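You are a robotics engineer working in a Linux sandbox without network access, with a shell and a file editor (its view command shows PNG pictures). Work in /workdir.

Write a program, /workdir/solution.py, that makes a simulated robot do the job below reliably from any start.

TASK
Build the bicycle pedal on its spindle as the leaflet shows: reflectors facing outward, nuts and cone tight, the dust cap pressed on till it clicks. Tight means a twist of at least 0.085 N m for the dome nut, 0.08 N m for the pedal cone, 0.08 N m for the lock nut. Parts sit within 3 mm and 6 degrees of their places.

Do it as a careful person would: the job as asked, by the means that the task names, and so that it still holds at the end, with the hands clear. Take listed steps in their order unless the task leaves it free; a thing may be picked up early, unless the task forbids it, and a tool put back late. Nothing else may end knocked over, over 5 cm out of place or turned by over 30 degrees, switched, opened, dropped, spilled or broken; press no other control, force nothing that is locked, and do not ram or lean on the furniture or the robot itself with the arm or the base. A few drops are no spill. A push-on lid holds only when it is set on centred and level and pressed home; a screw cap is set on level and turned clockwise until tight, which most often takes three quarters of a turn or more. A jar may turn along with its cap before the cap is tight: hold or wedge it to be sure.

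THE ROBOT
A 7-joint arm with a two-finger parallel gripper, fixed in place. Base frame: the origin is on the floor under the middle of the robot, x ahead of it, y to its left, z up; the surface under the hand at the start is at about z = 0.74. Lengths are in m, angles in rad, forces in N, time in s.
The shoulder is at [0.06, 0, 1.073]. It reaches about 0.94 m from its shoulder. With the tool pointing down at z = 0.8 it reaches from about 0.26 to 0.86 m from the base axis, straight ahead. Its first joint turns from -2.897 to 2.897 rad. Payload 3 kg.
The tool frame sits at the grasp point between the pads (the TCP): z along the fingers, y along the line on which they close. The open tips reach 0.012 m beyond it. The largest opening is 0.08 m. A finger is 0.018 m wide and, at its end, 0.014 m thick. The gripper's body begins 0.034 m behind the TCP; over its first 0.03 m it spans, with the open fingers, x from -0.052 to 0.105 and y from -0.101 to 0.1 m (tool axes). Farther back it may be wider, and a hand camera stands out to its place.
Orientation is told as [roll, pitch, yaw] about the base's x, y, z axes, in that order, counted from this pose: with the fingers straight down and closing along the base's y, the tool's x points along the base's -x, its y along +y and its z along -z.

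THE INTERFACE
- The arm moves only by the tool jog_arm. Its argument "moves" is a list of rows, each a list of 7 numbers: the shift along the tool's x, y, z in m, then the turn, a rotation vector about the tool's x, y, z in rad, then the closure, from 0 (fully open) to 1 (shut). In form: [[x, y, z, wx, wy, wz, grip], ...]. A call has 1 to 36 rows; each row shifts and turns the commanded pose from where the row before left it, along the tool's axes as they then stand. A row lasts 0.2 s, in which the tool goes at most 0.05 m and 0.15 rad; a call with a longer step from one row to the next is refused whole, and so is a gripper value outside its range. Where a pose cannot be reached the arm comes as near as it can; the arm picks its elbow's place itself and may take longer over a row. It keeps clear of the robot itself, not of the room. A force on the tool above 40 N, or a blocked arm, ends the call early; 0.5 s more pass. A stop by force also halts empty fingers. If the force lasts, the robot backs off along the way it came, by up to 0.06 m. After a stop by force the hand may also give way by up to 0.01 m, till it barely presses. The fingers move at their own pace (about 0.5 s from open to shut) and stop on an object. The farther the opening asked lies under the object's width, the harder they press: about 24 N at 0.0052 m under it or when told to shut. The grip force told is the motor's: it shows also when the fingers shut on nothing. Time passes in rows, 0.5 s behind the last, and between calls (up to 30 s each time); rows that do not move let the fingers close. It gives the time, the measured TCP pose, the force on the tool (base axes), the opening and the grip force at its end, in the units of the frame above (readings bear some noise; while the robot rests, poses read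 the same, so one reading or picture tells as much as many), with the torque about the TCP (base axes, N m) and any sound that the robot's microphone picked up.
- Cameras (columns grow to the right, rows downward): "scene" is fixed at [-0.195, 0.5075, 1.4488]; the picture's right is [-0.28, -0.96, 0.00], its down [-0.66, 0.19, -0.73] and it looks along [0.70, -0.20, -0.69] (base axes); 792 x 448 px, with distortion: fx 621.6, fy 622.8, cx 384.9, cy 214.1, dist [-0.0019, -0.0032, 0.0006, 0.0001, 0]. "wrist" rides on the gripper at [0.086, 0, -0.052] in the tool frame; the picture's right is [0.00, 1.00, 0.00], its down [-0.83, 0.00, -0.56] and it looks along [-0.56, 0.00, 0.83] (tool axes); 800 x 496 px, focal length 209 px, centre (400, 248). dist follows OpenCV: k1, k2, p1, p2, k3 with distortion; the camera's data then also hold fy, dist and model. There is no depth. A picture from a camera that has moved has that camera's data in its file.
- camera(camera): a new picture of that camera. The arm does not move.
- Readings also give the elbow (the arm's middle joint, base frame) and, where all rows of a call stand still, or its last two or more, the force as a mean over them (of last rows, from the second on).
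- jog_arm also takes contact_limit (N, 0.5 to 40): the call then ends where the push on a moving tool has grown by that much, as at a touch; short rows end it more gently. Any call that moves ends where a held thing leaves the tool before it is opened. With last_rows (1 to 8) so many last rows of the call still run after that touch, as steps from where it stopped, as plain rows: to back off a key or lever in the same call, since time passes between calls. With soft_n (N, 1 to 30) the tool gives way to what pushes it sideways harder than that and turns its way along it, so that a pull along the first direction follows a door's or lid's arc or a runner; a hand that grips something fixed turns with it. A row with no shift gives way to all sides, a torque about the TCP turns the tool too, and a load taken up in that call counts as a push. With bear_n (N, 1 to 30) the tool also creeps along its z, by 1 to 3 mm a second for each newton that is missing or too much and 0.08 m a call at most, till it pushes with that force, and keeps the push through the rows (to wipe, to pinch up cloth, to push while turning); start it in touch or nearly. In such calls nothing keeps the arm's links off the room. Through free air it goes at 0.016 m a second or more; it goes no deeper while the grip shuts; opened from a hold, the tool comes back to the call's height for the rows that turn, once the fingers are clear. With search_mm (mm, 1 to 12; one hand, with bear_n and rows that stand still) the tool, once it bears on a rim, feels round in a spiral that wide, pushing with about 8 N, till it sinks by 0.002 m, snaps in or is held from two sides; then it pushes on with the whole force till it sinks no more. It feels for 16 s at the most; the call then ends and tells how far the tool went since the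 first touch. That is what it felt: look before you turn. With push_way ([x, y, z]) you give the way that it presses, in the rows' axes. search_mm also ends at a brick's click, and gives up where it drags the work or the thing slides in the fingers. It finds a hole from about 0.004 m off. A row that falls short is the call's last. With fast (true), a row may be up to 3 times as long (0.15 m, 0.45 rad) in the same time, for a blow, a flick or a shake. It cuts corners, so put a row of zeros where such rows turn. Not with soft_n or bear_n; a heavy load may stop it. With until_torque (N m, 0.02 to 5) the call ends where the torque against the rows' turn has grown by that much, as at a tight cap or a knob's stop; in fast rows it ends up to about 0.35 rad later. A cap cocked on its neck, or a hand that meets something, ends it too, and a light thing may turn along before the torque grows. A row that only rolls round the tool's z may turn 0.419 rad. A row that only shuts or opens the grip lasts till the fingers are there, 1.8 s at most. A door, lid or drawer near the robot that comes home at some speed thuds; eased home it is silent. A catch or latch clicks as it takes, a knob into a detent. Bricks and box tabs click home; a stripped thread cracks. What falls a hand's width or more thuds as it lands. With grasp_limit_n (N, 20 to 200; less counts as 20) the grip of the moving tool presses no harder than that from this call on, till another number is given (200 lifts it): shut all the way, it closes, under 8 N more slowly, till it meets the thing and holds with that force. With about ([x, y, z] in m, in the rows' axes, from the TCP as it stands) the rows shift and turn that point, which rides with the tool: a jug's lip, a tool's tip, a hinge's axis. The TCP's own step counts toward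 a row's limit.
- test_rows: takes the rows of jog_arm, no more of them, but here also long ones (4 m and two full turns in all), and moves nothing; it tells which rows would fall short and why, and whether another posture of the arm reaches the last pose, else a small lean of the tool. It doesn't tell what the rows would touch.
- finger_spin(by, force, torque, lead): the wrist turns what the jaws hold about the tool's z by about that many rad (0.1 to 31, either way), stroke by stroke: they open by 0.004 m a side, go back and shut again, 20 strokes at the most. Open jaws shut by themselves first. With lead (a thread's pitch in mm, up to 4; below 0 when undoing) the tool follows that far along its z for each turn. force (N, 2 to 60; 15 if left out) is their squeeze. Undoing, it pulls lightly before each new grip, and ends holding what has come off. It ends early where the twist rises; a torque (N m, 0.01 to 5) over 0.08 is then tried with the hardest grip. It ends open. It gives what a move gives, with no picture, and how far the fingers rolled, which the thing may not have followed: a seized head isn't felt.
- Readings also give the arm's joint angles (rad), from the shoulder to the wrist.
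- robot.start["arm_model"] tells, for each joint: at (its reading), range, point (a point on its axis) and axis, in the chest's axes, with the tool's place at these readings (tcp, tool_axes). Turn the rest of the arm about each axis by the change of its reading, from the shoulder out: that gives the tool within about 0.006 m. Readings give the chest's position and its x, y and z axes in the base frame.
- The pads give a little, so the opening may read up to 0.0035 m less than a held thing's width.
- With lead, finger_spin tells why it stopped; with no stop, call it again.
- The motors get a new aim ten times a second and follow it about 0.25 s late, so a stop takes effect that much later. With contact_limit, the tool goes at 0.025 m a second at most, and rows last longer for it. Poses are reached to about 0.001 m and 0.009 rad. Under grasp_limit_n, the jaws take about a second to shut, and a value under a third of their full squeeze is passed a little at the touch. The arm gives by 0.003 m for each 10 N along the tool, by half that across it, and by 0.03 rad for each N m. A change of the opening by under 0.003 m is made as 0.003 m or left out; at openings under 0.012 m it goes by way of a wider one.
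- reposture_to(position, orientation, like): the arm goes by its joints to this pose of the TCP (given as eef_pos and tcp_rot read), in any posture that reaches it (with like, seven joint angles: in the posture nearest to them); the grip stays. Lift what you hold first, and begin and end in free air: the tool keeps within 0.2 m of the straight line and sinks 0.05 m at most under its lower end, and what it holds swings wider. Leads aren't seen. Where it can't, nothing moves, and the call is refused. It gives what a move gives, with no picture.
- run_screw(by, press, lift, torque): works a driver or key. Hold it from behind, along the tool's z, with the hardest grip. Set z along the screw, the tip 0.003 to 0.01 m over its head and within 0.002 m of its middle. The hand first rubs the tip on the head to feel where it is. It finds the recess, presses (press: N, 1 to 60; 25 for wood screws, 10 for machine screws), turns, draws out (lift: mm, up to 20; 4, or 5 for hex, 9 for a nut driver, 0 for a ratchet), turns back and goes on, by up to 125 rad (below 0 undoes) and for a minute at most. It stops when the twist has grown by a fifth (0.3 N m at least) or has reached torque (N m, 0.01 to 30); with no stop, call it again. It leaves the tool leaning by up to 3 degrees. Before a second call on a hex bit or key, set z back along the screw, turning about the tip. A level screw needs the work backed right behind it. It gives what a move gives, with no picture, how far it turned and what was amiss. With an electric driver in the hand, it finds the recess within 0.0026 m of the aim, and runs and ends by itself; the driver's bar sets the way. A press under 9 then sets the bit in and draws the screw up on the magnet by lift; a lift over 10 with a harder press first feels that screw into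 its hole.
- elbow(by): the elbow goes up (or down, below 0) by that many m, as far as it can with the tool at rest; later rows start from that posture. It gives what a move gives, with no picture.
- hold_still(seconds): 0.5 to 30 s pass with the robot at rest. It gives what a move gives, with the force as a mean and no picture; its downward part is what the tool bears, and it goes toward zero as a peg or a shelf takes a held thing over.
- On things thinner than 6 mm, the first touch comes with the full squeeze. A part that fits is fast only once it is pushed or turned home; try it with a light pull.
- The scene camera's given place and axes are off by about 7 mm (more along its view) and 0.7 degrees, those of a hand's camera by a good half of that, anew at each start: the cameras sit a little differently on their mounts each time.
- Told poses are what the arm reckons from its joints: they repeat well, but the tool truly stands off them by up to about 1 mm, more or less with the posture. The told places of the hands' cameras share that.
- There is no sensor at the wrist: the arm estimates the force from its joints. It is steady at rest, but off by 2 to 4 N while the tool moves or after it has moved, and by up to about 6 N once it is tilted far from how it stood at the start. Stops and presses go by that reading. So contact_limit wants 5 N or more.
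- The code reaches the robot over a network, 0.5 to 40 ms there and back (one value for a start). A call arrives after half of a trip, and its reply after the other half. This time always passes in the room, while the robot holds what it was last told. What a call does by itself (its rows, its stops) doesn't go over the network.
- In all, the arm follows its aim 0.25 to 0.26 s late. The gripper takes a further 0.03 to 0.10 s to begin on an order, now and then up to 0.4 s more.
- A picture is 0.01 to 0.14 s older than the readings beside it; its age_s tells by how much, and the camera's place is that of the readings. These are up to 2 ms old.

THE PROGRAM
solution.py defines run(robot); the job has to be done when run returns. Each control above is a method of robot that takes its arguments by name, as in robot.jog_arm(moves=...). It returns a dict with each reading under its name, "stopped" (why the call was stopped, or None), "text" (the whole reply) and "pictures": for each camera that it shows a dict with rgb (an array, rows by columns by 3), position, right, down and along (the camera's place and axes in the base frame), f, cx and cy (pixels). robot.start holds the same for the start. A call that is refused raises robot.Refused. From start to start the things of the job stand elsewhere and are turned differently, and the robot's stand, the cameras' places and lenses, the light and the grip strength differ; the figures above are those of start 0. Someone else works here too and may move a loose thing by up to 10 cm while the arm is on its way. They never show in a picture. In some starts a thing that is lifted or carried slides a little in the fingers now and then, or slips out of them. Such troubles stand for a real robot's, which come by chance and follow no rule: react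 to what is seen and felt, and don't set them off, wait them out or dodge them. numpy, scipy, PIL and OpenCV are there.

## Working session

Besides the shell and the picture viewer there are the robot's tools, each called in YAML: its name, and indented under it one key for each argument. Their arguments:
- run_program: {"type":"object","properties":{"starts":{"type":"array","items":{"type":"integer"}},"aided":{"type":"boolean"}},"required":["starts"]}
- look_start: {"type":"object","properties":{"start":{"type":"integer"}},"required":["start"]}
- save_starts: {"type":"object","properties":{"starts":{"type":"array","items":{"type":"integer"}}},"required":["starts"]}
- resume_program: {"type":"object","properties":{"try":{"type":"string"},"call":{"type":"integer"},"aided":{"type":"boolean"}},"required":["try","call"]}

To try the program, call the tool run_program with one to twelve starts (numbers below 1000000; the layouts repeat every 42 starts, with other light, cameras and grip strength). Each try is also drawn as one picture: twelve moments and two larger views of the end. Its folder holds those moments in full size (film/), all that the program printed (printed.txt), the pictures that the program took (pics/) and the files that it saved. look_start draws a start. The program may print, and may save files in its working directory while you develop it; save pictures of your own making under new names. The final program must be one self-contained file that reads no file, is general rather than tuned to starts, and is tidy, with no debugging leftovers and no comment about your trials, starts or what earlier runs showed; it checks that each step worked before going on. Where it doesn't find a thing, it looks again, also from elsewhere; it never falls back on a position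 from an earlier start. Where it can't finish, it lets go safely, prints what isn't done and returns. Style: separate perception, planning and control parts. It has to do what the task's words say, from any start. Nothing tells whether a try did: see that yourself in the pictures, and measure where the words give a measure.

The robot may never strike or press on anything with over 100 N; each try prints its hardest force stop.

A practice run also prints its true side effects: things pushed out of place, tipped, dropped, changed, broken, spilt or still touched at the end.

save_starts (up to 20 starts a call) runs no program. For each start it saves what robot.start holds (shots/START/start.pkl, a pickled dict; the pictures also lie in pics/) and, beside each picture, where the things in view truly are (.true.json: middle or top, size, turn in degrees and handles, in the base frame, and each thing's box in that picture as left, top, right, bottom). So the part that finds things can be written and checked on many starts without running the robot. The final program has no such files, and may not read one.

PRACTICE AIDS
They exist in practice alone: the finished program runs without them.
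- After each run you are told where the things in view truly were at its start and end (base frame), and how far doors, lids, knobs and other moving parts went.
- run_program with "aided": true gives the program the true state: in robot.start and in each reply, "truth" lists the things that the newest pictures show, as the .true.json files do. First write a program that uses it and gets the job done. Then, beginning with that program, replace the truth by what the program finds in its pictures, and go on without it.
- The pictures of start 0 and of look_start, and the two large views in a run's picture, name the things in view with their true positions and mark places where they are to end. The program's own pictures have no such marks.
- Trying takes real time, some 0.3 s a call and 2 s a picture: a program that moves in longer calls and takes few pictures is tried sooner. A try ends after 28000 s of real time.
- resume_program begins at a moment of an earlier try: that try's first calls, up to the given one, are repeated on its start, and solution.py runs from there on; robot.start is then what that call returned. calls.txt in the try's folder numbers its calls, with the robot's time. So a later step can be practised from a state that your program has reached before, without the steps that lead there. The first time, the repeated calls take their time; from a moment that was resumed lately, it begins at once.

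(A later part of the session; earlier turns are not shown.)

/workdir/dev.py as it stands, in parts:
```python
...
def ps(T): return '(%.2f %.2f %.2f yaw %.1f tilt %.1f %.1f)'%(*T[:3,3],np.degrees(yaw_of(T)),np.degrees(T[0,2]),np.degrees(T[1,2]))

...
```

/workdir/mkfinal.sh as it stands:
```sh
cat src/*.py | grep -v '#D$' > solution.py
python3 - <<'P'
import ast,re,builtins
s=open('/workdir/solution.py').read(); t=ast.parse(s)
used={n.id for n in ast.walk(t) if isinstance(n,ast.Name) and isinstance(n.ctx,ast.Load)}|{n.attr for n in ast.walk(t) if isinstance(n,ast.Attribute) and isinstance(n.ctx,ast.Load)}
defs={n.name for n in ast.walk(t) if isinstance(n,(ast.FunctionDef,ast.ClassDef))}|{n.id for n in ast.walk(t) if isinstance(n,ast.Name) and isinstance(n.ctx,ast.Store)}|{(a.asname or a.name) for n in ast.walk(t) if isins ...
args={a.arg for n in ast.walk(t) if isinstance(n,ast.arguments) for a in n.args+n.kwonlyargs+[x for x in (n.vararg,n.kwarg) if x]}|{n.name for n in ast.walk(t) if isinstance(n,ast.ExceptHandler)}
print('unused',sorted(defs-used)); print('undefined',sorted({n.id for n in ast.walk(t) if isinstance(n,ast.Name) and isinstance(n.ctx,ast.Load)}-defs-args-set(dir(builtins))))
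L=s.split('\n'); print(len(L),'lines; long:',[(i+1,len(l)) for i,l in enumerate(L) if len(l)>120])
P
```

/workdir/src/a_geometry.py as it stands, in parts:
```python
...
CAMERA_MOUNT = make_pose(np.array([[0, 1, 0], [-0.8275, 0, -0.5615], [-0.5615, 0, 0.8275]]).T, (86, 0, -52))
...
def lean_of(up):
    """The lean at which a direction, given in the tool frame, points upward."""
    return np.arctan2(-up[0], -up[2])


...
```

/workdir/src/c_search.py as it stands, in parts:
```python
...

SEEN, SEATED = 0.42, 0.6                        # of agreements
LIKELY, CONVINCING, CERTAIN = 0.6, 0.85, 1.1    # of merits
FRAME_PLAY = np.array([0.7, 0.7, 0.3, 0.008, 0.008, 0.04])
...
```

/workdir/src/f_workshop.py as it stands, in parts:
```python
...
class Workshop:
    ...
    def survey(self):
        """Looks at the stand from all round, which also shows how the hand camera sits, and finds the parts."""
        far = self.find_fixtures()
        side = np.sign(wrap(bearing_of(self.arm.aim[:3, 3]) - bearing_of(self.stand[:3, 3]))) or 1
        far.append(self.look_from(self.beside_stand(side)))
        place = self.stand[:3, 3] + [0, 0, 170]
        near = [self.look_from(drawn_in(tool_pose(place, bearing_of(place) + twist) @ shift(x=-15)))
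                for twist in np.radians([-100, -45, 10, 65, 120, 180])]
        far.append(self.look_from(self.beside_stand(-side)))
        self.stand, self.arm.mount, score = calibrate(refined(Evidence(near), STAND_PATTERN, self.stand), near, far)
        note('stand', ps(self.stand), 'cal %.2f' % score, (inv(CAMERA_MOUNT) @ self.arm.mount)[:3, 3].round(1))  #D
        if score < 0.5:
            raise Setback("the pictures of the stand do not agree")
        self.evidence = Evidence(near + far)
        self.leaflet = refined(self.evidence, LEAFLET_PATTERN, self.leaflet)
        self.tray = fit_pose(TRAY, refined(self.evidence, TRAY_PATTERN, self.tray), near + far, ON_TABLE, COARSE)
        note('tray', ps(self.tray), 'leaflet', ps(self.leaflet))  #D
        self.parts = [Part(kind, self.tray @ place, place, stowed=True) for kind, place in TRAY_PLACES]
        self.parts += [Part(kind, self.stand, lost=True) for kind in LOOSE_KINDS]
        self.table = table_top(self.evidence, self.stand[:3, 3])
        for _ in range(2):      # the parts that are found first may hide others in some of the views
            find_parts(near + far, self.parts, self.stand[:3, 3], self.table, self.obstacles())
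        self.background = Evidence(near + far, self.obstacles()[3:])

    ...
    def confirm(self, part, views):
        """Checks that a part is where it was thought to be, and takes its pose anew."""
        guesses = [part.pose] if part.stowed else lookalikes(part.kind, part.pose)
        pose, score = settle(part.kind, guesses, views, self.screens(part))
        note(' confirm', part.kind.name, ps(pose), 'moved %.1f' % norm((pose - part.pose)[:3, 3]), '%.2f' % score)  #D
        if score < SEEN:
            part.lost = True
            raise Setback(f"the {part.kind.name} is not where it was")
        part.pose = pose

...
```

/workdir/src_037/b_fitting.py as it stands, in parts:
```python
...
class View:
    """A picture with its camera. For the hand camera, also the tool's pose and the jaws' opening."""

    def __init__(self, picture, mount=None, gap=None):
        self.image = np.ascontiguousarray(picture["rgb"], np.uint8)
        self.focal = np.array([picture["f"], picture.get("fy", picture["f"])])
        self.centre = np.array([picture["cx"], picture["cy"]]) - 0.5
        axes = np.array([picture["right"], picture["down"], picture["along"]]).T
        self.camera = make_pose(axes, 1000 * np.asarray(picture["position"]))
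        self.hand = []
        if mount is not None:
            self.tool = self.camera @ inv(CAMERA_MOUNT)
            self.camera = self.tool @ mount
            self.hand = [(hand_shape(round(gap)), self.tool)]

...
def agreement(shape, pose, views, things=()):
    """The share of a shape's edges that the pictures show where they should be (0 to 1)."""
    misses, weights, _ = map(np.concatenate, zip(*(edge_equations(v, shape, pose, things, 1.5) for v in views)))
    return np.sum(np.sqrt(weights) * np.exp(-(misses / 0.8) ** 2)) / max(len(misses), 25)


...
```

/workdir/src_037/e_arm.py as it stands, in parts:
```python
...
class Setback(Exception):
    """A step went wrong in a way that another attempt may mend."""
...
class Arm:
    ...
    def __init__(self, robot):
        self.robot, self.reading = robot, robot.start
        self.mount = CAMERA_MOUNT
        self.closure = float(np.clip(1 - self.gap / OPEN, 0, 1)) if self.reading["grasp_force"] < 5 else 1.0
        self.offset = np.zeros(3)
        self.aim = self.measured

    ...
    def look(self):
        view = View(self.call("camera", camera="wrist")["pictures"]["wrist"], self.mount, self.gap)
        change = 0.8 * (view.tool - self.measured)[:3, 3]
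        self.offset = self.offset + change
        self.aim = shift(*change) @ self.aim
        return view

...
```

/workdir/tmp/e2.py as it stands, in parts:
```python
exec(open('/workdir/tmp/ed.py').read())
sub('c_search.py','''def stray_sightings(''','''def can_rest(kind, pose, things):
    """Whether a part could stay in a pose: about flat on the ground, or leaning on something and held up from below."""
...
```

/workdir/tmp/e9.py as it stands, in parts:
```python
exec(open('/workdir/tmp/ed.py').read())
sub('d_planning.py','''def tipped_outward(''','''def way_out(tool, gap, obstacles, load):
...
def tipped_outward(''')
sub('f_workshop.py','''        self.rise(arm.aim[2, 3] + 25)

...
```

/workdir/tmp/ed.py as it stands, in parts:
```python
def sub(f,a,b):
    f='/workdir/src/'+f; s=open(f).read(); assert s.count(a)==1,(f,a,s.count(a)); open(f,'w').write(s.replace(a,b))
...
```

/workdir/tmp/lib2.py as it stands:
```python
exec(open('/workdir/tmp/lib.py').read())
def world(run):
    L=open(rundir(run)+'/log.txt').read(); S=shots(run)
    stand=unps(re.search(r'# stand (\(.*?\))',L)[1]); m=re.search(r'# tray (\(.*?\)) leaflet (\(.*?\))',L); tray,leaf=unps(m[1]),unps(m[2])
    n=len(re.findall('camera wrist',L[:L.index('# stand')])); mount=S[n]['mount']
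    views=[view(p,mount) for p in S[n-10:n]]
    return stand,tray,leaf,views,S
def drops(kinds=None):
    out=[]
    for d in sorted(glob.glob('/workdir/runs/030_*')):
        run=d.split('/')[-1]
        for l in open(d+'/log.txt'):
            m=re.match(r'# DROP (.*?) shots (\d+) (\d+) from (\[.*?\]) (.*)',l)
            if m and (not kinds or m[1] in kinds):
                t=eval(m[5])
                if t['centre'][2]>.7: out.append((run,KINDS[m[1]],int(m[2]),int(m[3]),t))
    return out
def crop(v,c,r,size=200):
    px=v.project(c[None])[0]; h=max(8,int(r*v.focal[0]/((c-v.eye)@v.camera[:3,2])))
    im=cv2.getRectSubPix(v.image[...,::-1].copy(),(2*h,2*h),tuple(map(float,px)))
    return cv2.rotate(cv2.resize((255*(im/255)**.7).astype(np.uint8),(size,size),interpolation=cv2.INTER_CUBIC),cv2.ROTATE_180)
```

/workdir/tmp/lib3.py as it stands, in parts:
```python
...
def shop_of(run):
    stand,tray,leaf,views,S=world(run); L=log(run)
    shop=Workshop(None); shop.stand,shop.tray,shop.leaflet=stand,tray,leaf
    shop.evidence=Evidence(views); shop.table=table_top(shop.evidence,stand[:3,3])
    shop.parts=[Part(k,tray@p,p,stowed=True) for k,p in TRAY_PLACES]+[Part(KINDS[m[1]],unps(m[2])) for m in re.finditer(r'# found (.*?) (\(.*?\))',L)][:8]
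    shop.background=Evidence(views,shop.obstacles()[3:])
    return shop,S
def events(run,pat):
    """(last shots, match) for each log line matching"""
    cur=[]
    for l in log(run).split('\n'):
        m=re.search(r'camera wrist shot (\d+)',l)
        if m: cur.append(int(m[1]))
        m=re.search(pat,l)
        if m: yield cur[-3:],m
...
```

View /workdir/tmp/m1.png

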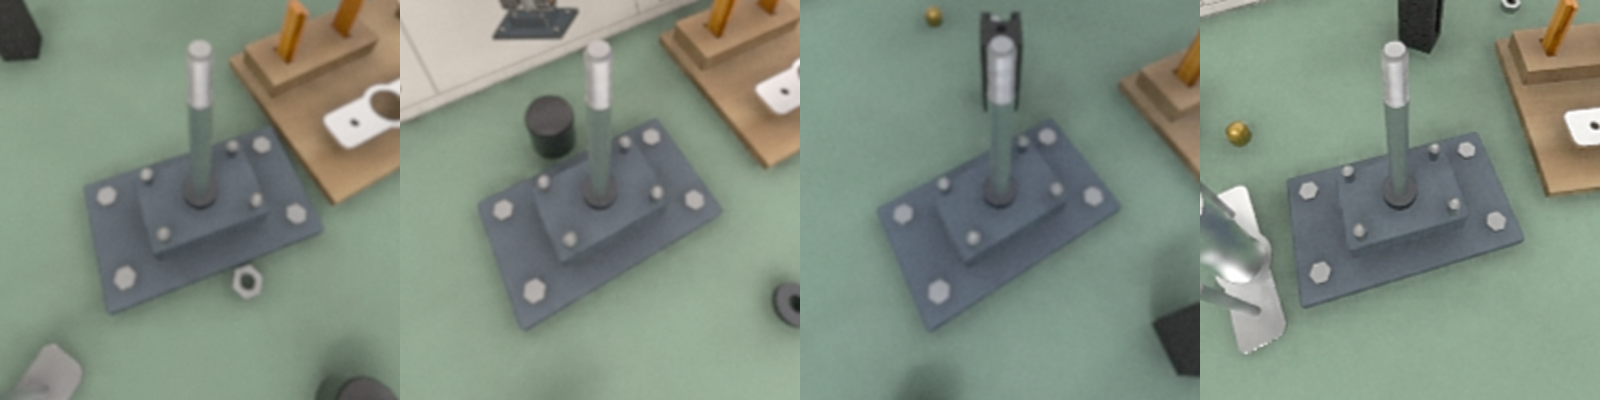

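```bash
cd /workdir; cp -r src src_042; grep -n "class Part" -A16 src/*.py; cat > tmp/e1.py <<'E'
exec(open('/workdir/tmp/ed.py').read())
sub('b_fitting.py','''    """A picture with its camera. For the hand camera, also the tool's pose and the jaws' opening."""

    def __init__(self, picture, mount=None, gap=None):
        self.image = np.ascontiguousarray(picture["rgb"], np.uint8)
''','''    """A picture with its camera. For the hand camera, also the tool's pose and the jaws' opening."""

    def __init__(self, picture, mount=None, gap=None, clarity=1.0):
        self.image = np.ascontiguousarray(picture["rgb"], np.uint8)
        self.clarity = clarity      # how well its edges show, counted against those of a sharp camera
''')
sub('b_fitting.py','''    return np.sum(np.sqrt(weights) * np.exp(-(misses / 0.8) ** 2)) / max(len(misses), 25)
''','''    return np.sum(np.sqrt(weights) * np.exp(-(misses / 0.8) ** 2)) / max(len(misses), 25) / views[0].clarity
''')
sub('e_arm.py','''        self.mount = CAMERA_MOUNT
''','''        self.mount, self.clarity = CAMERA_MOUNT, 1.0
''')
sub('e_arm.py','''["wrist"], self.mount, self.gap)
''','''["wrist"], self.mount, self.gap, self.clarity)
''')
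sub('f_workshop.py','''        if score < 0.5:
            raise Setback("the pictures of the stand do not agree")
''','''        if score < 0.6 * SHARP:
            raise Setback("the pictures of the stand do not agree")
        for view in near + far:
            view.clarity = self.arm.clarity = min(1, score / SHARP)
''')
sub('c_search.py','''SEEN, SEATED = 0.42, 0.6                        # of agreements
''','''SEEN, SEATED, SHARP = 0.42, 0.6, 0.66           # of agreements; the last is the stand's in sharp pictures
''')
sub('f_workshop.py','''        """Checks that a part is where it was thought to be, and takes its pose anew."""
''','''        """Checks that a part is where it was thought to be, and takes its pose anew.

        A faint match counts for more each time that a search has led back to the same spot.
        """
''')
sub('f_workshop.py','''        if score < SEEN:
            part.lost = True
            raise Setback(f"the {part.kind.name} is not where it was")
''','''        doubts = sum(norm(place - part.pose[:3, 3]) < 8 for place in part.missed_at)
        if score < SEEN * max(0.5, 1 - 0.15 * doubts):
            part.lost, part.missed_at = True, (*part.missed_at, part.pose[:3, 3])
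            raise Setback(f"the {part.kind.name} is not where it was")
''')
E
cat tmp/ed.py
```

```text
src/a_kit.py:91:class Part:
src/a_kit.py-92-    kind: Kind
src/a_kit.py-93-    pose: np.ndarray                        # as last known
src/a_kit.py-94-    place: np.ndarray = None                # where it comes in the tray, if it does
src/a_kit.py-95-    stowed: bool = False                    # it is at that place
src/a_kit.py-96-    lost: bool = False
src/a_kit.py-97-    fitted: bool = False
src/a_kit.py-98-    use_cost: Callable = lambda hold: 0     # how ill a hold suits its fitting
def sub(f,a,b):
    f='/workdir/src/'+f; s=open(f).read(); assert s.count(a)==1,(f,a,s.count(a)); open(f,'w').write(s.replace(a,b))
def between(f,a,b,new):
    f='/workdir/src/'+f; s=open(f).read(); assert s.count(a)==1,(f,a,s.count(a)); i=s.index(a); j=s.index(b,i) if b else len(s); open(f,'w').write(s[:i]+new+s[j:])
```

```bash
cd /workdir; cat >> tmp/e1.py <<'E'
sub('a_kit.py','''    fitted: bool = False
''','''    fitted: bool = False
    missed_at: tuple = ()                   # places where it was looked for in vain
''')
E
python3 tmp/e1.py; sh mkfinal.sh; cat src/d_planning.py; cat dev.py
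```

```text
unused ['_', '__init__', '__str__', 'run']
undefined []
2461 lines; long: []


# ======================================================================================
# Planning
# ======================================================================================

UPPER_ARM, FOREARM, HAND_LENGTH, WRIST_OFFSET = 326.6, 392.8, 207.0, 88.0
TWIST_RANGE, LEAST_BEND, MOST_LEAN = (-2.0, 3.55), -0.25, 1.0
SPARE_GAP = 14.0
MARGIN = 18.0
LOOKOUT_Z, CEILING = 1065.0, 1135.0


def outward_of(tool):
    """The direction away from the shoulder and across the fingers, in the tool frame."""
    way = (tool[:3, 3] - SHOULDER) @ tool[:3, :2]
    return way / norm(way)


def wrist_of(tool):
    return carry(tool, [*(-WRIST_OFFSET * outward_of(tool)), -HAND_LENGTH])


def reach_left(tool):
    return UPPER_ARM + FOREARM - norm(wrist_of(tool) - SHOULDER)


def forearm_of(wrist):
    """The direction from the wrist to the elbow, with the elbow up."""
    span = min(norm(SHOULDER - wrist), UPPER_ARM + FOREARM)
    way = (SHOULDER - wrist) / norm(SHOULDER - wrist)
    up = np.array([0, 0, 1]) - way[2] * way
    cosine = (FOREARM ** 2 - UPPER_ARM ** 2 + span ** 2) / (2 * span * FOREARM)
    return cosine * way + np.sqrt(max(1 - cosine ** 2, 0)) * up / norm(up)


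def reachable(tool, spare=4.0):
    x, y = outward_of(tool)
    twists = twist_of(tool), twist_of(tool) + wrap(np.arctan2(-y, -x) - twist_of(tool))
    forearm = -forearm_of(wrist_of(tool)) @ tool[:3, :3]
    return (reach_left(tool) >= spare and norm(tool[:2, 3]) > 290
            and np.arctan2(forearm[:2] @ [x, y], forearm[2]) > LEAST_BEND
            and TWIST_RANGE[0] <= min(twists) and max(twists) <= TWIST_RANGE[1])


def drawn_in(tool, spare=8.0):
    """The pose, brought toward the shoulder as far as the arm's length demands."""
    inward = upright(0, 0, 0, bearing_of(tool[:3, 3]))[:3, 0] * -2
    while reach_left(tool) < spare:
        tool = shift(*inward) @ tool
    return tool


def arm_balls(tool):
    """Centres and radii of balls that fill the wrist and the forearm, whose motor and bar lie on the left."""
    wrist, outward = wrist_of(tool), tool[:3, :2] @ outward_of(tool)
    left, back = np.cross(outward, tool[:3, 2]), forearm_of(wrist)
    balls = [(carry(tool, [0, 0, -z]), 48) for z in (125, 160, 200, 245)]
    balls += [(wrist + 44 * outward, 50), (wrist, 50), (wrist + 42 * left, 54), (wrist + 84 * left, 54)]
    balls += [(wrist + 80 * left + along * back, 42) for along in (45, 85, 125, 165)]
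    balls += [(wrist + along * back, 62) for along in (200, 245, 290, 340, 390)]
    return tuple(map(np.array, zip(*balls)))


def gap_between(shape, pose, other, other_pose):
    apart = norm(carry(pose, shape.middle) - carry(other_pose, other.middle)) - shape.radius - other.radius
    if apart > 25:
        return apart
    relative = inv(other_pose) @ pose
    return min(other.distance(carry(relative, shape.skeleton)).min(),
               shape.distance(carry(inv(relative), other.skeleton)).min())


def clearances(tool, gap, obstacles, load=()):
    """How far the hand's body and the arm stay from the table, and the hand, arm and load from each obstacle.

    The very fingertips are left out, as they have to come near whatever a part rests on.
    """
    bodies = [(hand_shape(round(gap), TIP - 3), tool), (CAMERA_HOUSING, tool)]
    bodies += [(shape, tool @ hold) for shape, hold in load]
    centres, radii = arm_balls(tool)
    found = [min(carry(tool, HAND_BODY)[:, 2].min(), (centres[:, 2] - radii).min()) - TABLE_Z]
    for shape, pose in obstacles:
        links = (shape.distance(carry(inv(pose), centres)) - radii).min()
        found.append(min(links, *(gap_between(*body, shape, pose) for body in bodies)))
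    return np.array(found)


def crowding(distances, wanted=15.0):
    """A cost that grows as obstacles come nearer than wanted, and steeply once they touch."""
    return np.sum((1 - distances / wanted).clip(min=0) ** 2) + 10 * np.sum((2.5 - distances).clip(min=0))


def ranked(options, extra_cost, limit):
    """(cost, option) pairs under a limit, the cheapest first, once extra_cost, which is slow to find, is added."""
    heap = [(cost, index, False, option) for index, (cost, option) in enumerate(options)]
    heapify(heap)
    while heap and heap[0][0] < limit:
        cost, index, complete, option = heappop(heap)
        if complete:
            yield cost, option
        else:
            heappush(heap, (cost + extra_cost(option), index, True, option))


def twist_cost(tool):
    return 0.3 * ((twist_of(tool) - TWIST_MIDDLE) / TWIST_SPAN) ** 4


def lean_cost(lean):
    return abs(lean) + 2 * lean ** 2


def between(start, goal, share):
    swivel = swivel_between(start, goal)
    spin = rotvec(inv(start) @ turn(z=-swivel) @ goal)
    return nudged(start, share * np.r_[(goal - start)[:3, 3], 0, 0, swivel]) @ turn(*(share * spin))


def path_length(start, goal, stride, sweep):
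    """Into how many steps of at most stride and sweep the way between two poses divides."""
    swivel = swivel_between(start, goal)
    spin = norm(rotvec(inv(start) @ turn(z=-swivel) @ goal))
    return max(1, int(np.ceil(max(norm((goal - start)[:3, 3]) / stride, (abs(swivel) + spin) / sweep) - 1e-6)))


def route(start, goal, gap, obstacles, load=()):
    """Waypoints across and down to the goal. A load is kept low, so that it cannot fall far, till it has to climb."""
    def waypoint(share, height):
        tool = between(start, goal, share)
        return drawn_in(shift(z=height - tool[2, 3]) @ tool, min(4, reach_left(start), reach_left(goal)))

    def clear_height(share, least):
        options = []
        for height in np.arange(least, max(least + 1, CEILING), 15):
            tool = waypoint(share, height)
            over_table = [lowest(shape, tool @ hold) - TABLE_Z - MARGIN for shape, hold in load]
            options.append((height, min(*clearances(tool, gap, obstacles, load), *over_table, MARGIN)))
            if options[-1][1] == MARGIN:
                break
        return best_of(options)[0]

    heights = [max(start[2, 3], TABLE_Z + 66) if load else max(start[2, 3], goal[2, 3], TABLE_Z + 110)]
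    shares = np.linspace(0, 1, 1 + path_length(start, shift(z=(start - goal)[2, 3]) @ goal, 20, 0.2))
    for share in shares:
        heights.append(clear_height(share, heights[-1]))
    heights = [*heights[2:], max(heights[-1], goal[2, 3])]     # each climb is made one waypoint early
    tools = [waypoint(share, height) for share, height in zip(shares, heights)]
    corners = [tool for before, tool, after in zip(tools, tools[1:], tools[2:])
               if norm((before + after - 2 * tool)[:3, 3]) > 1 or reach_left(tool) < 6]
    return [tools[0], *corners, tools[-1], goal]


def way_out(tool, gap, obstacles, load):
    """Waypoints that draw a load out from under whatever overhangs it; none if it can be lifted straight up."""
    def is_covered(tool):
        points = carry(tool @ hold, shape.skeleton)
        return any(other.hides(carry(inv(at), points), carry(inv(at), tool[:3, 3] + [0, 0, 1e5]), 3).any()
                   for other, at in obstacles if lowest(other, at) > top - 3)

    def cost(way):
        tools = [between(*way, share) for share in (0, 0.5, 1)] + [shift(z=25) @ way[1]]
        return sum(crowding(clearances(tool, gap, obstacles, load)) for tool in tools) + norm(way[1] - tool) / 20

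    (shape, hold), = load
    top = carry(tool @ hold, shape.skeleton)[:, 2].max()
    ways = ([shift(z=rise) @ tool, shift(*step, rise) @ tool]
            for rise, size in product((4, 8, 13), (15, 30, 50)) for step in polygon(size, 12) if is_covered(tool))
    return min((way for way in ways if reachable(way[1]) and not is_covered(way[1])), key=cost, default=[])


def tipped_outward(tool, angle):
    """The pose with the fingertips swung away from the shoulder, about the TCP."""
    bearing = bearing_of(tool[:3, 3])
    return nudged(tool, np.r_[0, 0, 0, angle * np.sin(bearing), -angle * np.cos(bearing), 0])


def within_reach(place, heading):
    """The pose, fingers down, that comes nearest to a place."""
    return drawn_in(tool_pose(place * np.r_[[max(1, 330 / norm(place[:2]))] * 2, 1], heading))


def lookout(place, aside=0.0):
    """A pose high over everything, from which a place and its surroundings are seen."""
    bearing = bearing_of(place)
    return within_reach(carry(upright(*place[:2], LOOKOUT_Z, bearing), [-60, aside, 0]), bearing)


def viewpoints(place, twist, gap, obstacles):
    """Free poses with that twist that point at a place on the table, the closest first."""
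    aimed = tool_pose(on_table(place), bearing_of(place) + twist)
    for distance, lean in product((130, 190, 260), (0, 0.15, 0.3, 0.45, 0.6, -0.3)):
        tool = tipped_outward(aimed, lean) @ shift(z=-distance)
        if reachable(tool, 15) and norm(tool[:2, 3]) > 350 and clearances(tool, gap, obstacles).min() > 22:
            yield tool


@dataclass
class Grasp:
    tool: np.ndarray
    width: float
    spare: float = SPARE_GAP

    @property
    def gap(self):
        return min(self.width + self.spare, OPEN)


def fingertips(tool, gap):
    return carry(tool, [[x, side * (gap / 2 + y), TIP] for side in SIDES for x in (-9, 0, 9) for y in (-3, 5, 14)])


class Room:
    """What there is round the hand: known obstacles, evidence of where the table is bare, and grasps that failed."""

    def __init__(self, obstacles, evidence, failed=()):
        self.obstacles, self.evidence, self.failed = obstacles, evidence, failed

    def ground(self, points):
        return on_ground(points, self.obstacles)

    def cost(self, grasp):
        if clearances(grasp.tool, grasp.gap, ())[0] < 0:
            return np.inf
        tool, below = grasp.tool, self.ground(fingertips(grasp.tool, grasp.gap))
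        low = fingertips(tool, grasp.gap)[:, 2].min() < TABLE_Z + 15
        unknown = low * np.mean((1 - self.evidence.ever("table", below[None])[0]) * (below[:, 2] == TABLE_Z))
        sight = carry(tool, [*PAD[[9, 95, 99]], CAMERA_MOUNT[:3, 3]])
        hidden = sum(shape.hides(*np.split(carry(inv(pose), sight), [3]), 3).mean() for shape, pose in self.obstacles)
        tried = sum(norm((tool - other)[:3, 3]) < 8 and norm(rotvec(inv(other) @ tool)) < 0.4 for other in self.failed)
        return crowding(clearances(tool, grasp.gap, self.obstacles)) + 4 * unknown + 2 * hidden + 6 * tried

    def free_spots(self, near):
        """Bare places on the table, well away from everything, at three distances from the robot; with their costs."""
        points = grid(on_table(SHOULDER), 850, 10)
        bare = 10 * cv2.distanceTransform((self.evidence.ever("table", points) > 0.5).astype(np.uint8), cv2.DIST_L2, 3)
        apart = np.min([shape.distance(carry(inv(pose), points + [0, 0, 5])) for shape, pose in self.obstacles], axis=0)
        cost = 3 * (80 - bare).clip(min=0) + (130 - apart).clip(min=0) + 0.1 * norm(points - near, axis=-1)
        spots = []
        for radius in (480, 590, 690):
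            ring = abs(norm(points[..., :2], axis=-1) - radius) < 45
            spots.append((cost[ring].min() / 50, points[ring][cost[ring].argmin()]))
        return [(cost - min(cost for cost, _ in spots), spot) for cost, spot in spots]


def fitting_options(part, pose, floor=TABLE_Z):
    """Grasps of a part that stands in this pose, in holds that suit its fitting; each with its cost."""
    kind = part.kind
    height = max(kind.grip_height, floor + TIP + 0.8 - pose[2, 3])
    for heading in kind.headings if tilt_of(pose) < 0.1 else ():
        straight = pose @ tool_pose((0, 0, height), heading)
        for slant in np.arange(0, kind.slant + 1e-6, 0.017):
            tool = tipped_outward(straight, slant)
            if reachable(tool):
                cost = twist_cost(tool) + 5 * slant + 20 * abs(tool[2, 1]) + part.use_cost(inv(straight) @ pose)
                yield cost, Grasp(tool, kind.width)
                break


def fitting_grasps(part, room):
    """Those that there is room for, the best first."""
    floor = min(room.ground(part.pose[None, :3, 3])[0, 2], part.pose[2, 3] + 1)
    return (grasp for _, grasp in ranked(fitting_options(part, part.pose, floor), room.cost, 10))


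def erecting_grasps(kind, pose):
    """Grasps near a part's top with the jaws level and across its bore, so that leaning the hand rights it."""
    height = kind.shape.skeleton[:, 2].max()
    level = max(height / 2, height - 11)
    point = carry(pose, [0, 0, level if tilt_of(pose) < 2.4 else height - level])
    floor = max(TABLE_Z, lowest(kind.shape, pose) - 10)
    for heading, width in kind.grips:
        across = pose[:3, :3] @ [-np.sin(heading), np.cos(heading), 0]
        for lean in np.radians(np.arange(-55, 51, 5)) if abs(across[2]) < 0.13 else ():
            tool_at_zero = tool_pose((0, 0, 0), np.arctan2(-across[0], across[1]), lean)
            pad = carry(tool_at_zero, PAD)
            z = max(point[2] - pad[:, 2].mean(), floor + 0.8 - pad[:, 2].min())
            touching = pad[abs(pad[:, 2] + z - point[2]) < 3].mean(0)
            for aside in (0, -4, 4):
                tool = shift(*(point - touching + aside * np.cross(across, [0, 0, 1]))[:2], z) @ tool_at_zero
                yield 0.05 * abs(width - kind.width) + abs(aside) / 4 + lean_cost(lean), Grasp(tool, width)


def grasps_near(aims, kind, pose, room):
    """Those grasps near the aims that would hold a part, each with its cost."""
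    shape = kind.shape
    for tool in aims:
        width, aside, cost = pinch(shape, inv(tool) @ pose)
        in_hollow = kind is CAP_KIND and abs(tool[:3, 1] @ pose[:3, 2]) > 0.5      # it would stay on the finger
        for spare in (SPARE_GAP, 6) if 0 < width < 66 and not in_hollow else ():
            tips = fingertips(tool @ shift(y=aside), width + spare)
            raised = shift(z=max(0, (room.ground(tips) - tips)[:, 2].max() + 0.8)) @ tool
            hold = inv(raised) @ pose
            width, aside, cost = pinch(shape, hold)
            grasp = Grasp(raised @ shift(y=aside), width, spare)
            if cost < 9 and gap_between(hand_shape(round(grasp.gap)), grasp.tool, shape, pose) > 1.5:
                astray = [pinch(shape, shift(x, 0, z) @ hold)[0] for x, z in ((-4, 1), (4, 1), (0, 4))]
                marginal = sum(abs(other - width) > min(4, width / 2) for other in astray)
                slant = lean_cost(lean_of(tool[2, :3])) + 3 * abs(tool[2, 1])
                overhang = norm((carry(pose, shape.middle) - tool[:3, 3])[:2]) / 30
                yield 2 + cost + 3 * marginal + slant + overhang + 1.5 * (spare < SPARE_GAP), grasp


def rescuing_grasps(kind, pose, room):
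    """Grasps with level jaws, at the middle of a part or near its ends, however it rests."""
    shape, axis = kind.shape, max(pose[:2, :3].T, key=norm)
    extent = np.ptp(shape.skeleton, axis=0)
    reach = 0.35 * extent * (np.arange(3) == extent.argmax())
    points = carry(pose, [shape.middle + side * reach for side in ((0, *SIDES) if shape.radius > 18 else (0,))])
    aims = (tool_pose(point, np.arctan2(axis[1], axis[0]) + heading, lean) @ shift(z=-3)
            for point, heading, lean in product(points, ALL_ROUND, (0, 0.3, -0.3, 0.6)))
    return grasps_near(aims, kind, pose, room)


def searched_grasps(kind, pose, room, count=6000):
    """Grasps that are found by trying aims all over a part, and then ever closer round the best of them."""
    random, axes = np.random.default_rng(0), [axis for axis in pose[:3, :3].T if abs(axis[2]) < 0.6]
    aims, best = [], []
    for point, axis in zip(random.choice(carry(pose, kind.shape.skeleton), count), random.choice(axes, count)):
        heading = np.arctan2(-axis[0], axis[1]) + random.choice(ALL_ROUND[::12 if kind.shape.radius > 18 else 1])
        tool = tool_pose(point, heading, random.uniform(-0.85, 0.85)) @ turn(*random.normal(0, 0.12, 3))
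        aims.append(tool @ shift(*random.uniform([-8, 0, -9], [8, 0, 0])))
    for spread in (1, 0.7, 0.5, 0.3):
        options = [*grasps_near(filter(reachable, aims), kind, pose, room), *best]
        best = sorted(options, key=lambda option: option[0] + room.cost(option[1]))[:15]
        aims = [grasp.tool @ shift(*random.normal(0, 4 * spread, 3)) @ turn(*random.normal(0, 0.1 * spread, 3))
                for _, grasp in best for _ in range(40)]
    return best


def landing_stances(kind, pose, hold):
    """(cost, lean, height) of the hand to leave a part upright, an overturned one on its side, or any as it was."""
    level, options = lean_of(hold[:3, 2]), [(10, lean_of((pose @ inv(hold))[2, :3]))]
    if abs(hold[1, 2]) < max(0.14, kind.steadiness / 2):
        on_its_head = tilt_of(pose) > 2.4
        level -= np.sign(level or 1) * pi / 2 * on_its_head
        for short in np.unique(np.array([0, 0.5, 1]) * min(kind.steadiness, 0.3 if on_its_head else abs(level))):
            options.append((2 * short / kind.steadiness, level - np.sign(level) * short))
    for cost, lean in options:
        tool = tool_pose((0, 0, 0), 0, lean)
        foot, tips = lowest(kind.shape, tool @ hold), carry(tool, PAD)[:, 2].min() - 0.5
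        if abs(lean) < MOST_LEAN and carry(tool, HAND_BODY)[:, 2].min() > min(foot, tips) + 2:
            yield cost + lean_cost(lean) + max(foot - tips, 0), lean, -min(foot, tips)


def least_landing_cost(kind, pose, grasp):
    return min(landing_stances(kind, pose, inv(grasp.tool) @ pose), default=(np.inf,))[0]


def prospect(part, pose, room):
    """The extra cost of going on with a part from this pose."""
    kind = part.kind
    if tilt_of(pose) < 0.6:
        standing = upright(*on_table(pose[:3, 3]), yaw_of(pose))
        return min((cost for cost, _ in fitting_options(part, standing)), default=np.inf) if kind.period > pi else 0
    options = [(cost + least_landing_cost(kind, pose, grasp), grasp) for cost, grasp in erecting_grasps(kind, pose)]
    ways = ranked(options, lambda grasp: room.cost(grasp) if reachable(grasp.tool, 20) else np.inf, 8)
    return max(0, next(ways, (10,))[0] - 5)


def landings(part, hold, width, spots, room):
    """(cost, tool pose) pairs that leave a held part at one of the spots, the best first."""
    options, stances = [], landing_stances(part.kind, part.pose, hold)
    for (cost, lean, height), (spot_cost, spot), twist in product(stances, spots, np.arange(12) * pi / 6):
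        tool = tool_pose(spot + [0, 0, height], bearing_of(spot) + twist, lean)
        if reachable(tool, 15):
            inward = max(0, -np.cos(twist) * np.sin(lean))
            options.append((cost + spot_cost + twist_cost(tool) + inward, tool))
    return ranked(options, lambda tool: room.cost(Grasp(tool, width)) + prospect(part, tool @ hold, room), 30)


def moving_grasps(part, spots, room, other_grasps=rescuing_grasps):
    """Grasps to bring a part that is too far away, hemmed in or not upright to one of the spots, the best first."""
    def further_cost(grasp):
        ways = landings(part, inv(grasp.tool) @ pose, grasp.width, spots, room)
        return next(ways, (np.inf,))[0] - least_landing_cost(kind, pose, grasp)

    kind, pose = part.kind, part.pose
    options = [(cost + twist_cost(grasp.tool) + least_landing_cost(kind, pose, grasp), grasp)
               for cost, grasp in chain(erecting_grasps(kind, pose), other_grasps(kind, pose, room))
               if reachable(grasp.tool)]
    free = ranked(options, lambda grasp: room.cost(grasp) + 0.2 * (reach_left(grasp.tool) < 10), 40)
    for batch in iter(lambda: list(islice(free, 8)), []):
        yield from (grasp for _, grasp in ranked(batch, further_cost, 45))


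def raking_strokes(part, hold, room):
    """Poses between which the foot of a tread in this hold pushes a part to where the hand can take it."""
    def further_cost(stroke):
        way = (stroke[1] - stroke[0])[:3, 3]
        cost = max(crowding(clearances(shift(*share * way) @ stroke[0], 24, room.obstacles, [(TREAD, hold)]), 10)
                   for share in np.linspace(0, 1, 6))
        pushed = replace(part, pose=shift(*0.9 * way) @ part.pose)
        free = cost < 3 and all(gap_between(shape, pushed.pose, *thing) > 25 for thing in room.obstacles)
        return cost if free and any(moving_grasps(pushed, spots, room)) else np.inf

    shape, options = part.kind.shape, []
    place = on_table(carry(part.pose, shape.middle))
    spots = room.free_spots(place)
    for swerve, lean, face in product(np.arange(-4, 5) * 0.4, np.arange(0.1, 0.7, 0.08), QUARTERS):
        heading = bearing_of(place) + pi + swerve
        way = carry(turn(z=heading), [1, 0, 0])
        tool = tipped_outward(tool_pose(place, heading + face), lean)
        tool = shift(*(place - (tool @ hold)[:3, 3])[:2], TABLE_Z + 2 - lowest(TREAD, tool @ hold)) @ tool
        while gap_between(TREAD, tool @ hold, shape, part.pose) < 5:
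            tool = shift(*-3 * way) @ tool
        stroke = tool, shift(*100 * way) @ tool
        if all(map(reachable, stroke)) and lowest(shape, part.pose) < TABLE_Z + 2:
            options.append((abs(swerve) + lean + twist_cost(tool), stroke))
    return (stroke for _, stroke in ranked(options, further_cost, 8))


def hops(kind):
    """Offsets from its seat at which a part is tried, one after the other."""
    yield np.eye(4)
    for size in (0.7, 1.4, 2.1):
        if kind in (FRAME_KIND, PLATE_KIND):
            yield from (turn(z=side * size * 0.035) for side in SIDES)
        yield from (shift(x, y) for x, y in polygon(size, 4 if size < 1 else 6))

# ---- development helpers ----
import pickle,time
T0=time.time()
SHOTS=[]; LOG=open('log.txt','w')
class Spy:
    def __init__(s,robot): s.r=robot; s.start=robot.start; s.Refused=robot.Refused; s.last=robot.start; s.n=0
    def __getattr__(s,name):
        def call(**kw):
            d=getattr(s.r,name)(**kw); s.n+=1
            if name=='camera':
                p=dict(d['pictures'][kw['camera']]); p['tag']=str(s.n); p['cam']=kw['camera']; p['read']={k:v for k,v in s.last.items() if k not in('pictures','truth')}; p['truth']=d.get('truth'); p['mount']=s.arm.mount; del p['rgb']; SHOTS.append(p)
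                LOG.write('%d camera %s shot %d\n'%(s.n,kw['camera'],len(SHOTS)-1))
            else:
                if 'eef_pos' in d: s.last=d
                LOG.write('%d r%.0f %s %s %s\n'%(s.n,time.time()-T0,name,{k:(len(v) if k=='moves' else v) for k,v in kw.items()},brief(d)))
            LOG.flush(); return d
        return call
def brief(d):
    if 'eef_pos' not in d: return d['text']
    x={k:v for k,v in d.items() if k not in ('stopped','text','time','eef_pos','tcp_rot','wrist_force','moment','finger_gap','grasp_force','joint angles','elbow',"joints allow a turn about the tool's z of",'chest position','chest axes','pictures','truth','mean force','arm_model')}
    return 't%.0f %s %s F%s M%s g%.1f/%.0f %s'%(d['time'],np.round(np.array(d['eef_pos'])*1000,1),d['tcp_rot'],d['wrist_force'],d['moment'],d['finger_gap']*1000,d['grasp_force'],'q%.2f '%d['joint angles'][2]+str(x).replace('; the commanded pose now lies on the row\'s line, as far along as the tool got','').replace('the force on the tool changed by as much as was asked','touch') if x else 'q%.2f'%d['joint angles'][2])
def dump(): pickle.dump(SHOTS,open('shots.pkl','wb'))
def tag(t): SHOTS[-1]['tag']=t
def ps(T): return '(%.2f %.2f %.2f yaw %.1f tilt %.1f %.1f)'%(*T[:3,3],np.degrees(yaw_of(T)),np.degrees(T[0,2]),np.degrees(T[1,2]))

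def note(*a): LOG.write('# '+' '.join(map(str,a))+'\n'); LOG.flush()
D=np.radians
cv2.setNumThreads(1)
DROPS=0
def inject(asm,step):
    """practice only: let go of the part somewhere early on its way"""
    shop,arm=asm.shop,asm.arm
    rng=np.random.default_rng(int(abs(shop.stand[0,3]))*100+len(asm.done))
    if rng.random()>DROPS*(1.3 if step.kind.tall else .8)/13: return
    def travel(goal):
        if not (shop.held is step.part and norm((goal-shop.stand)[:2,3])<60): return Workshop.travel(shop,goal)
        del shop.travel
        rows,poses=arm.rows_to(route(arm.aim,goal,arm.gap,shop.obstacles(),shop.load()),40,.14)
        k=int(rng.integers(0,min(12,max(1,len(rows)-3)))); rows=[[0.]*6+[1.]]*2+rows[:k+2]
        rows=[r[:6]+[1-(arm.gap+12)/OPEN if i>=k else 1.] for i,r in enumerate(rows)]
        arm.reading=arm.call('jog_arm',moves=rows); arm.aim=arm.measured; arm.jaws(0)
        note('INJECTED',step.name,k,arm.aim[:3,3].round()); raise Dropped
    shop.travel=travel
```

```bash
cd /workdir; cat > tmp/c10.py <<'E'
exec(open('/workdir/tmp/lib3.py').read())
run='042_start94'
shop,S=shop_of(run)
ev=list(events(run,r'SETBACK the hand does not come down'))
ims=[]
for ii,m in ev:
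    v=view(S[ii[-1]]); ims.append(crop(v,np.array([814,38,745.]),90,400))
    print(ps(v.tool), lean_of(v.tool[2,:3]), v.tool[:3,2].round(2), S[ii[-1]].get('gap'))
cv2.imwrite('tmp/m1.png',np.hstack(ims))
print(ps(shop.tray),ps(shop.leaflet))
E
python3 tmp/c10.py; grep -n -B6 "SETBACK the hand does not" runs/042_start94/log.txt | cut -c1-200 | head -30
```

```text
(817.61 37.58 780.79 yaw -178.2 tilt 2.7 -0.2) 0.04694551152200455 [ 0.05 -0.   -1.  ] None
(816.97 37.62 779.57 yaw -178.8 tilt 2.6 -0.6) 0.04556071223842038 [ 0.05 -0.01 -1.  ] None
(818.04 38.10 780.30 yaw -178.2 tilt 3.0 -0.8) 0.051456518840722214 [ 0.05 -0.01 -1.  ] None
(817.73 38.15 779.51 yaw -178.6 tilt 2.6 -0.3) 0.04485014107307667 [ 0.04 -0.01 -1.  ] None
(713.44 34.97 739.99 yaw -90.0 tilt 0.0 -0.0) (824.38 138.25 740.00 yaw -87.6 tilt 0.0 -0.0)
573-377 r931 jog_arm {'moves': 3} t695 [818.4  37.4 780.5] [-0.005, -0.044, 0.033] F[1.0, -0.9, -0.8] M[0.13, 0.03, 0.13] g72.5/0 q-0.19
574-378 camera wrist shot 103
575-#   flat 0.88 free 0.91
576-#  confirm reflector (813.46 67.56 744.80 yaw -47.1 tilt 1.8 -57.3) moved 0.0 0.88
577-379 r935 jog_arm {'moves': 9, 'contact_limit': 9} t698 [818.6  37.7 764.4] [-0.005, -0.052, 0.033] F[1.9, -0.6, -1.8] M[0.07, 0.14, 0.14] g72.5/0 q-0.18 {'stopped in row 7': "touch"}
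578-380 r936 jog_arm {'moves': 5, 'contact_limit': 9} t699 [819.7  37.4 763.6] [-0.004, -0.05, 0.031] F[0.3, 0.0, -0.4] M[-0.06, 0.03, 0.02] g72.5/0 q-0.18 {'stopped in row 3': "touch"}
579:# SETBACK the hand does not come down to the part [818.  38. 764.]
--
599-392 r988 jog_arm {'moves': 3} t742 [818.   37.5 779.3] [-0.012, -0.043, 0.023] F[2.0, 1.2, 0.5] M[-0.05, 0.18, 0.16] g72.5/0 q-0.19
600-393 camera wrist shot 107
601-#   flat 0.90 free 0.92
602-#  confirm reflector (813.11 67.60 744.80 yaw -65.9 tilt 2.0 -57.3) moved 0.0 0.90
603-394 r993 jog_arm {'moves': 9, 'contact_limit': 9} t745 [819.9  37.9 760.5] [-0.011, -0.059, 0.023] F[0.9, 0.4, 1.8] M[0.08, 0.17, 0.07] g72.5/0 q-0.18 {'stopped in row 8': "touch"}
604-395 r994 jog_arm {'moves': 4, 'contact_limit': 9} t747 [821.   37.8 757.3] [-0.009, -0.072, 0.025] F[-3.7, -1.1, 5.2] M[0.28, -0.38, 0.12] g72.5/0 q-0.18
605:# SETBACK the hand does not come down to the part [818.  38. 754.]
--
626-408 r1059 jog_arm {'moves': 3} t792 [818.7  38.1 779.7] [-0.016, -0.049, 0.033] F[0.8, 0.1, -2.0] M[0.03, 0.16, 0.14] g72.5/0 q-0.19
627-409 camera wrist shot 111
628-#   flat 0.91 free 0.91
629-#  confirm reflector (813.38 67.49 744.80 yaw 16.9 tilt 1.8 -57.3) moved 0.0 0.91
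630-410 r1064 jog_arm {'moves': 9, 'contact_limit': 9} t796 [820.3  38.  758. ] [-0.014, -0.061, 0.033] F[1.2, 1.2, 0.7] M[-0.11, 0.13, 0.18] g72.5/0 q-0.18 {'stopped in row 8': "touch"}
631-411 r1065 jog_arm {'moves': 4, 'contact_limit': 9} t797 [821.   38.  756.4] [-0.014, -0.073, 0.033] F[-0.8, -0.7, 5.0] M[0.11, -0.17, 0.13] g72.5/0 q-0.18
632:# SETBACK the hand does not come down to the part [818.  38. 754.]
--
652-#  confirm reflector (813.25 67.40 744.80 yaw 75.0 tilt 1.8 -57.3) moved 0.2 0.92
653-424 r1121 jog_arm {'moves': 3} t844 [818.4  37.9 779.1] [-0.007, -0.042, 0.026] F[-1.1, 0.6, -0.7] M[0.02, -0.15, 0.06] g72.5/0 q-0.18
654-425 camera wrist shot 115
655-#   flat 0.92 free 0.92
656-#  confirm reflector (813.25 67.40 744.80 yaw 81.0 tilt 1.8 -57.3) moved 0.0 0.92
657-426 r1125 jog_arm {'moves': 9, 'contact_limit': 9} t848 [819.2  38.1 755.8] [-0.005, -0.056, 0.024] F[-2.2, -2.1, 3.4] M[0.12, -0.29, 0.16] g72.5/0 q-0.18
```

View /workdir/tmp/m1.png

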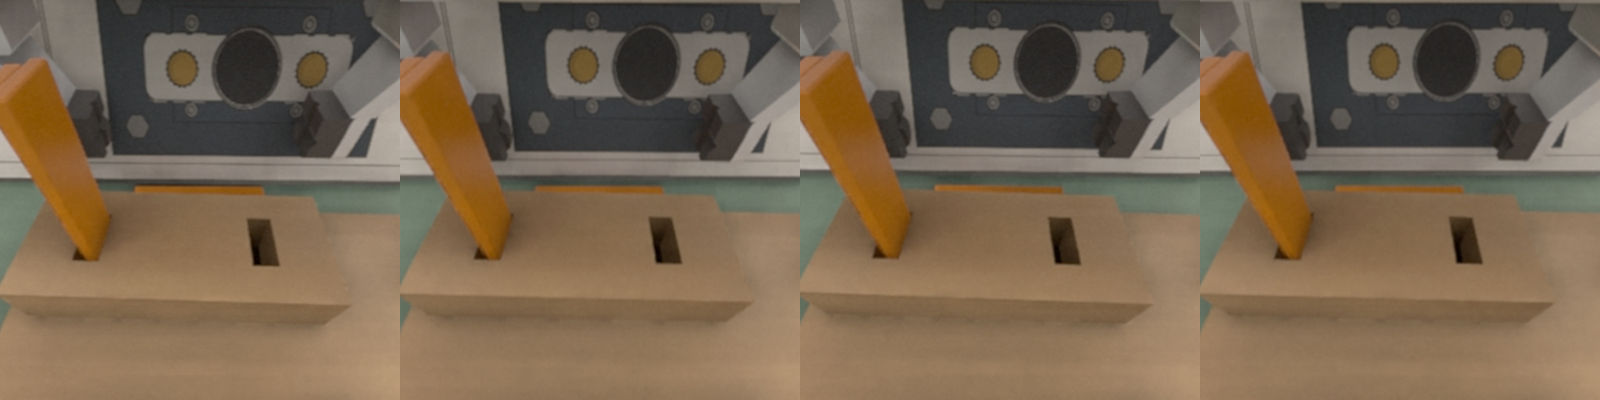

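```bash
cd /workdir; sh mkfinal.sh; python3 -c "import solution"
```

```text
unused ['_', '__init__', '__str__', 'run']
undefined []
2461 lines; long: []
```

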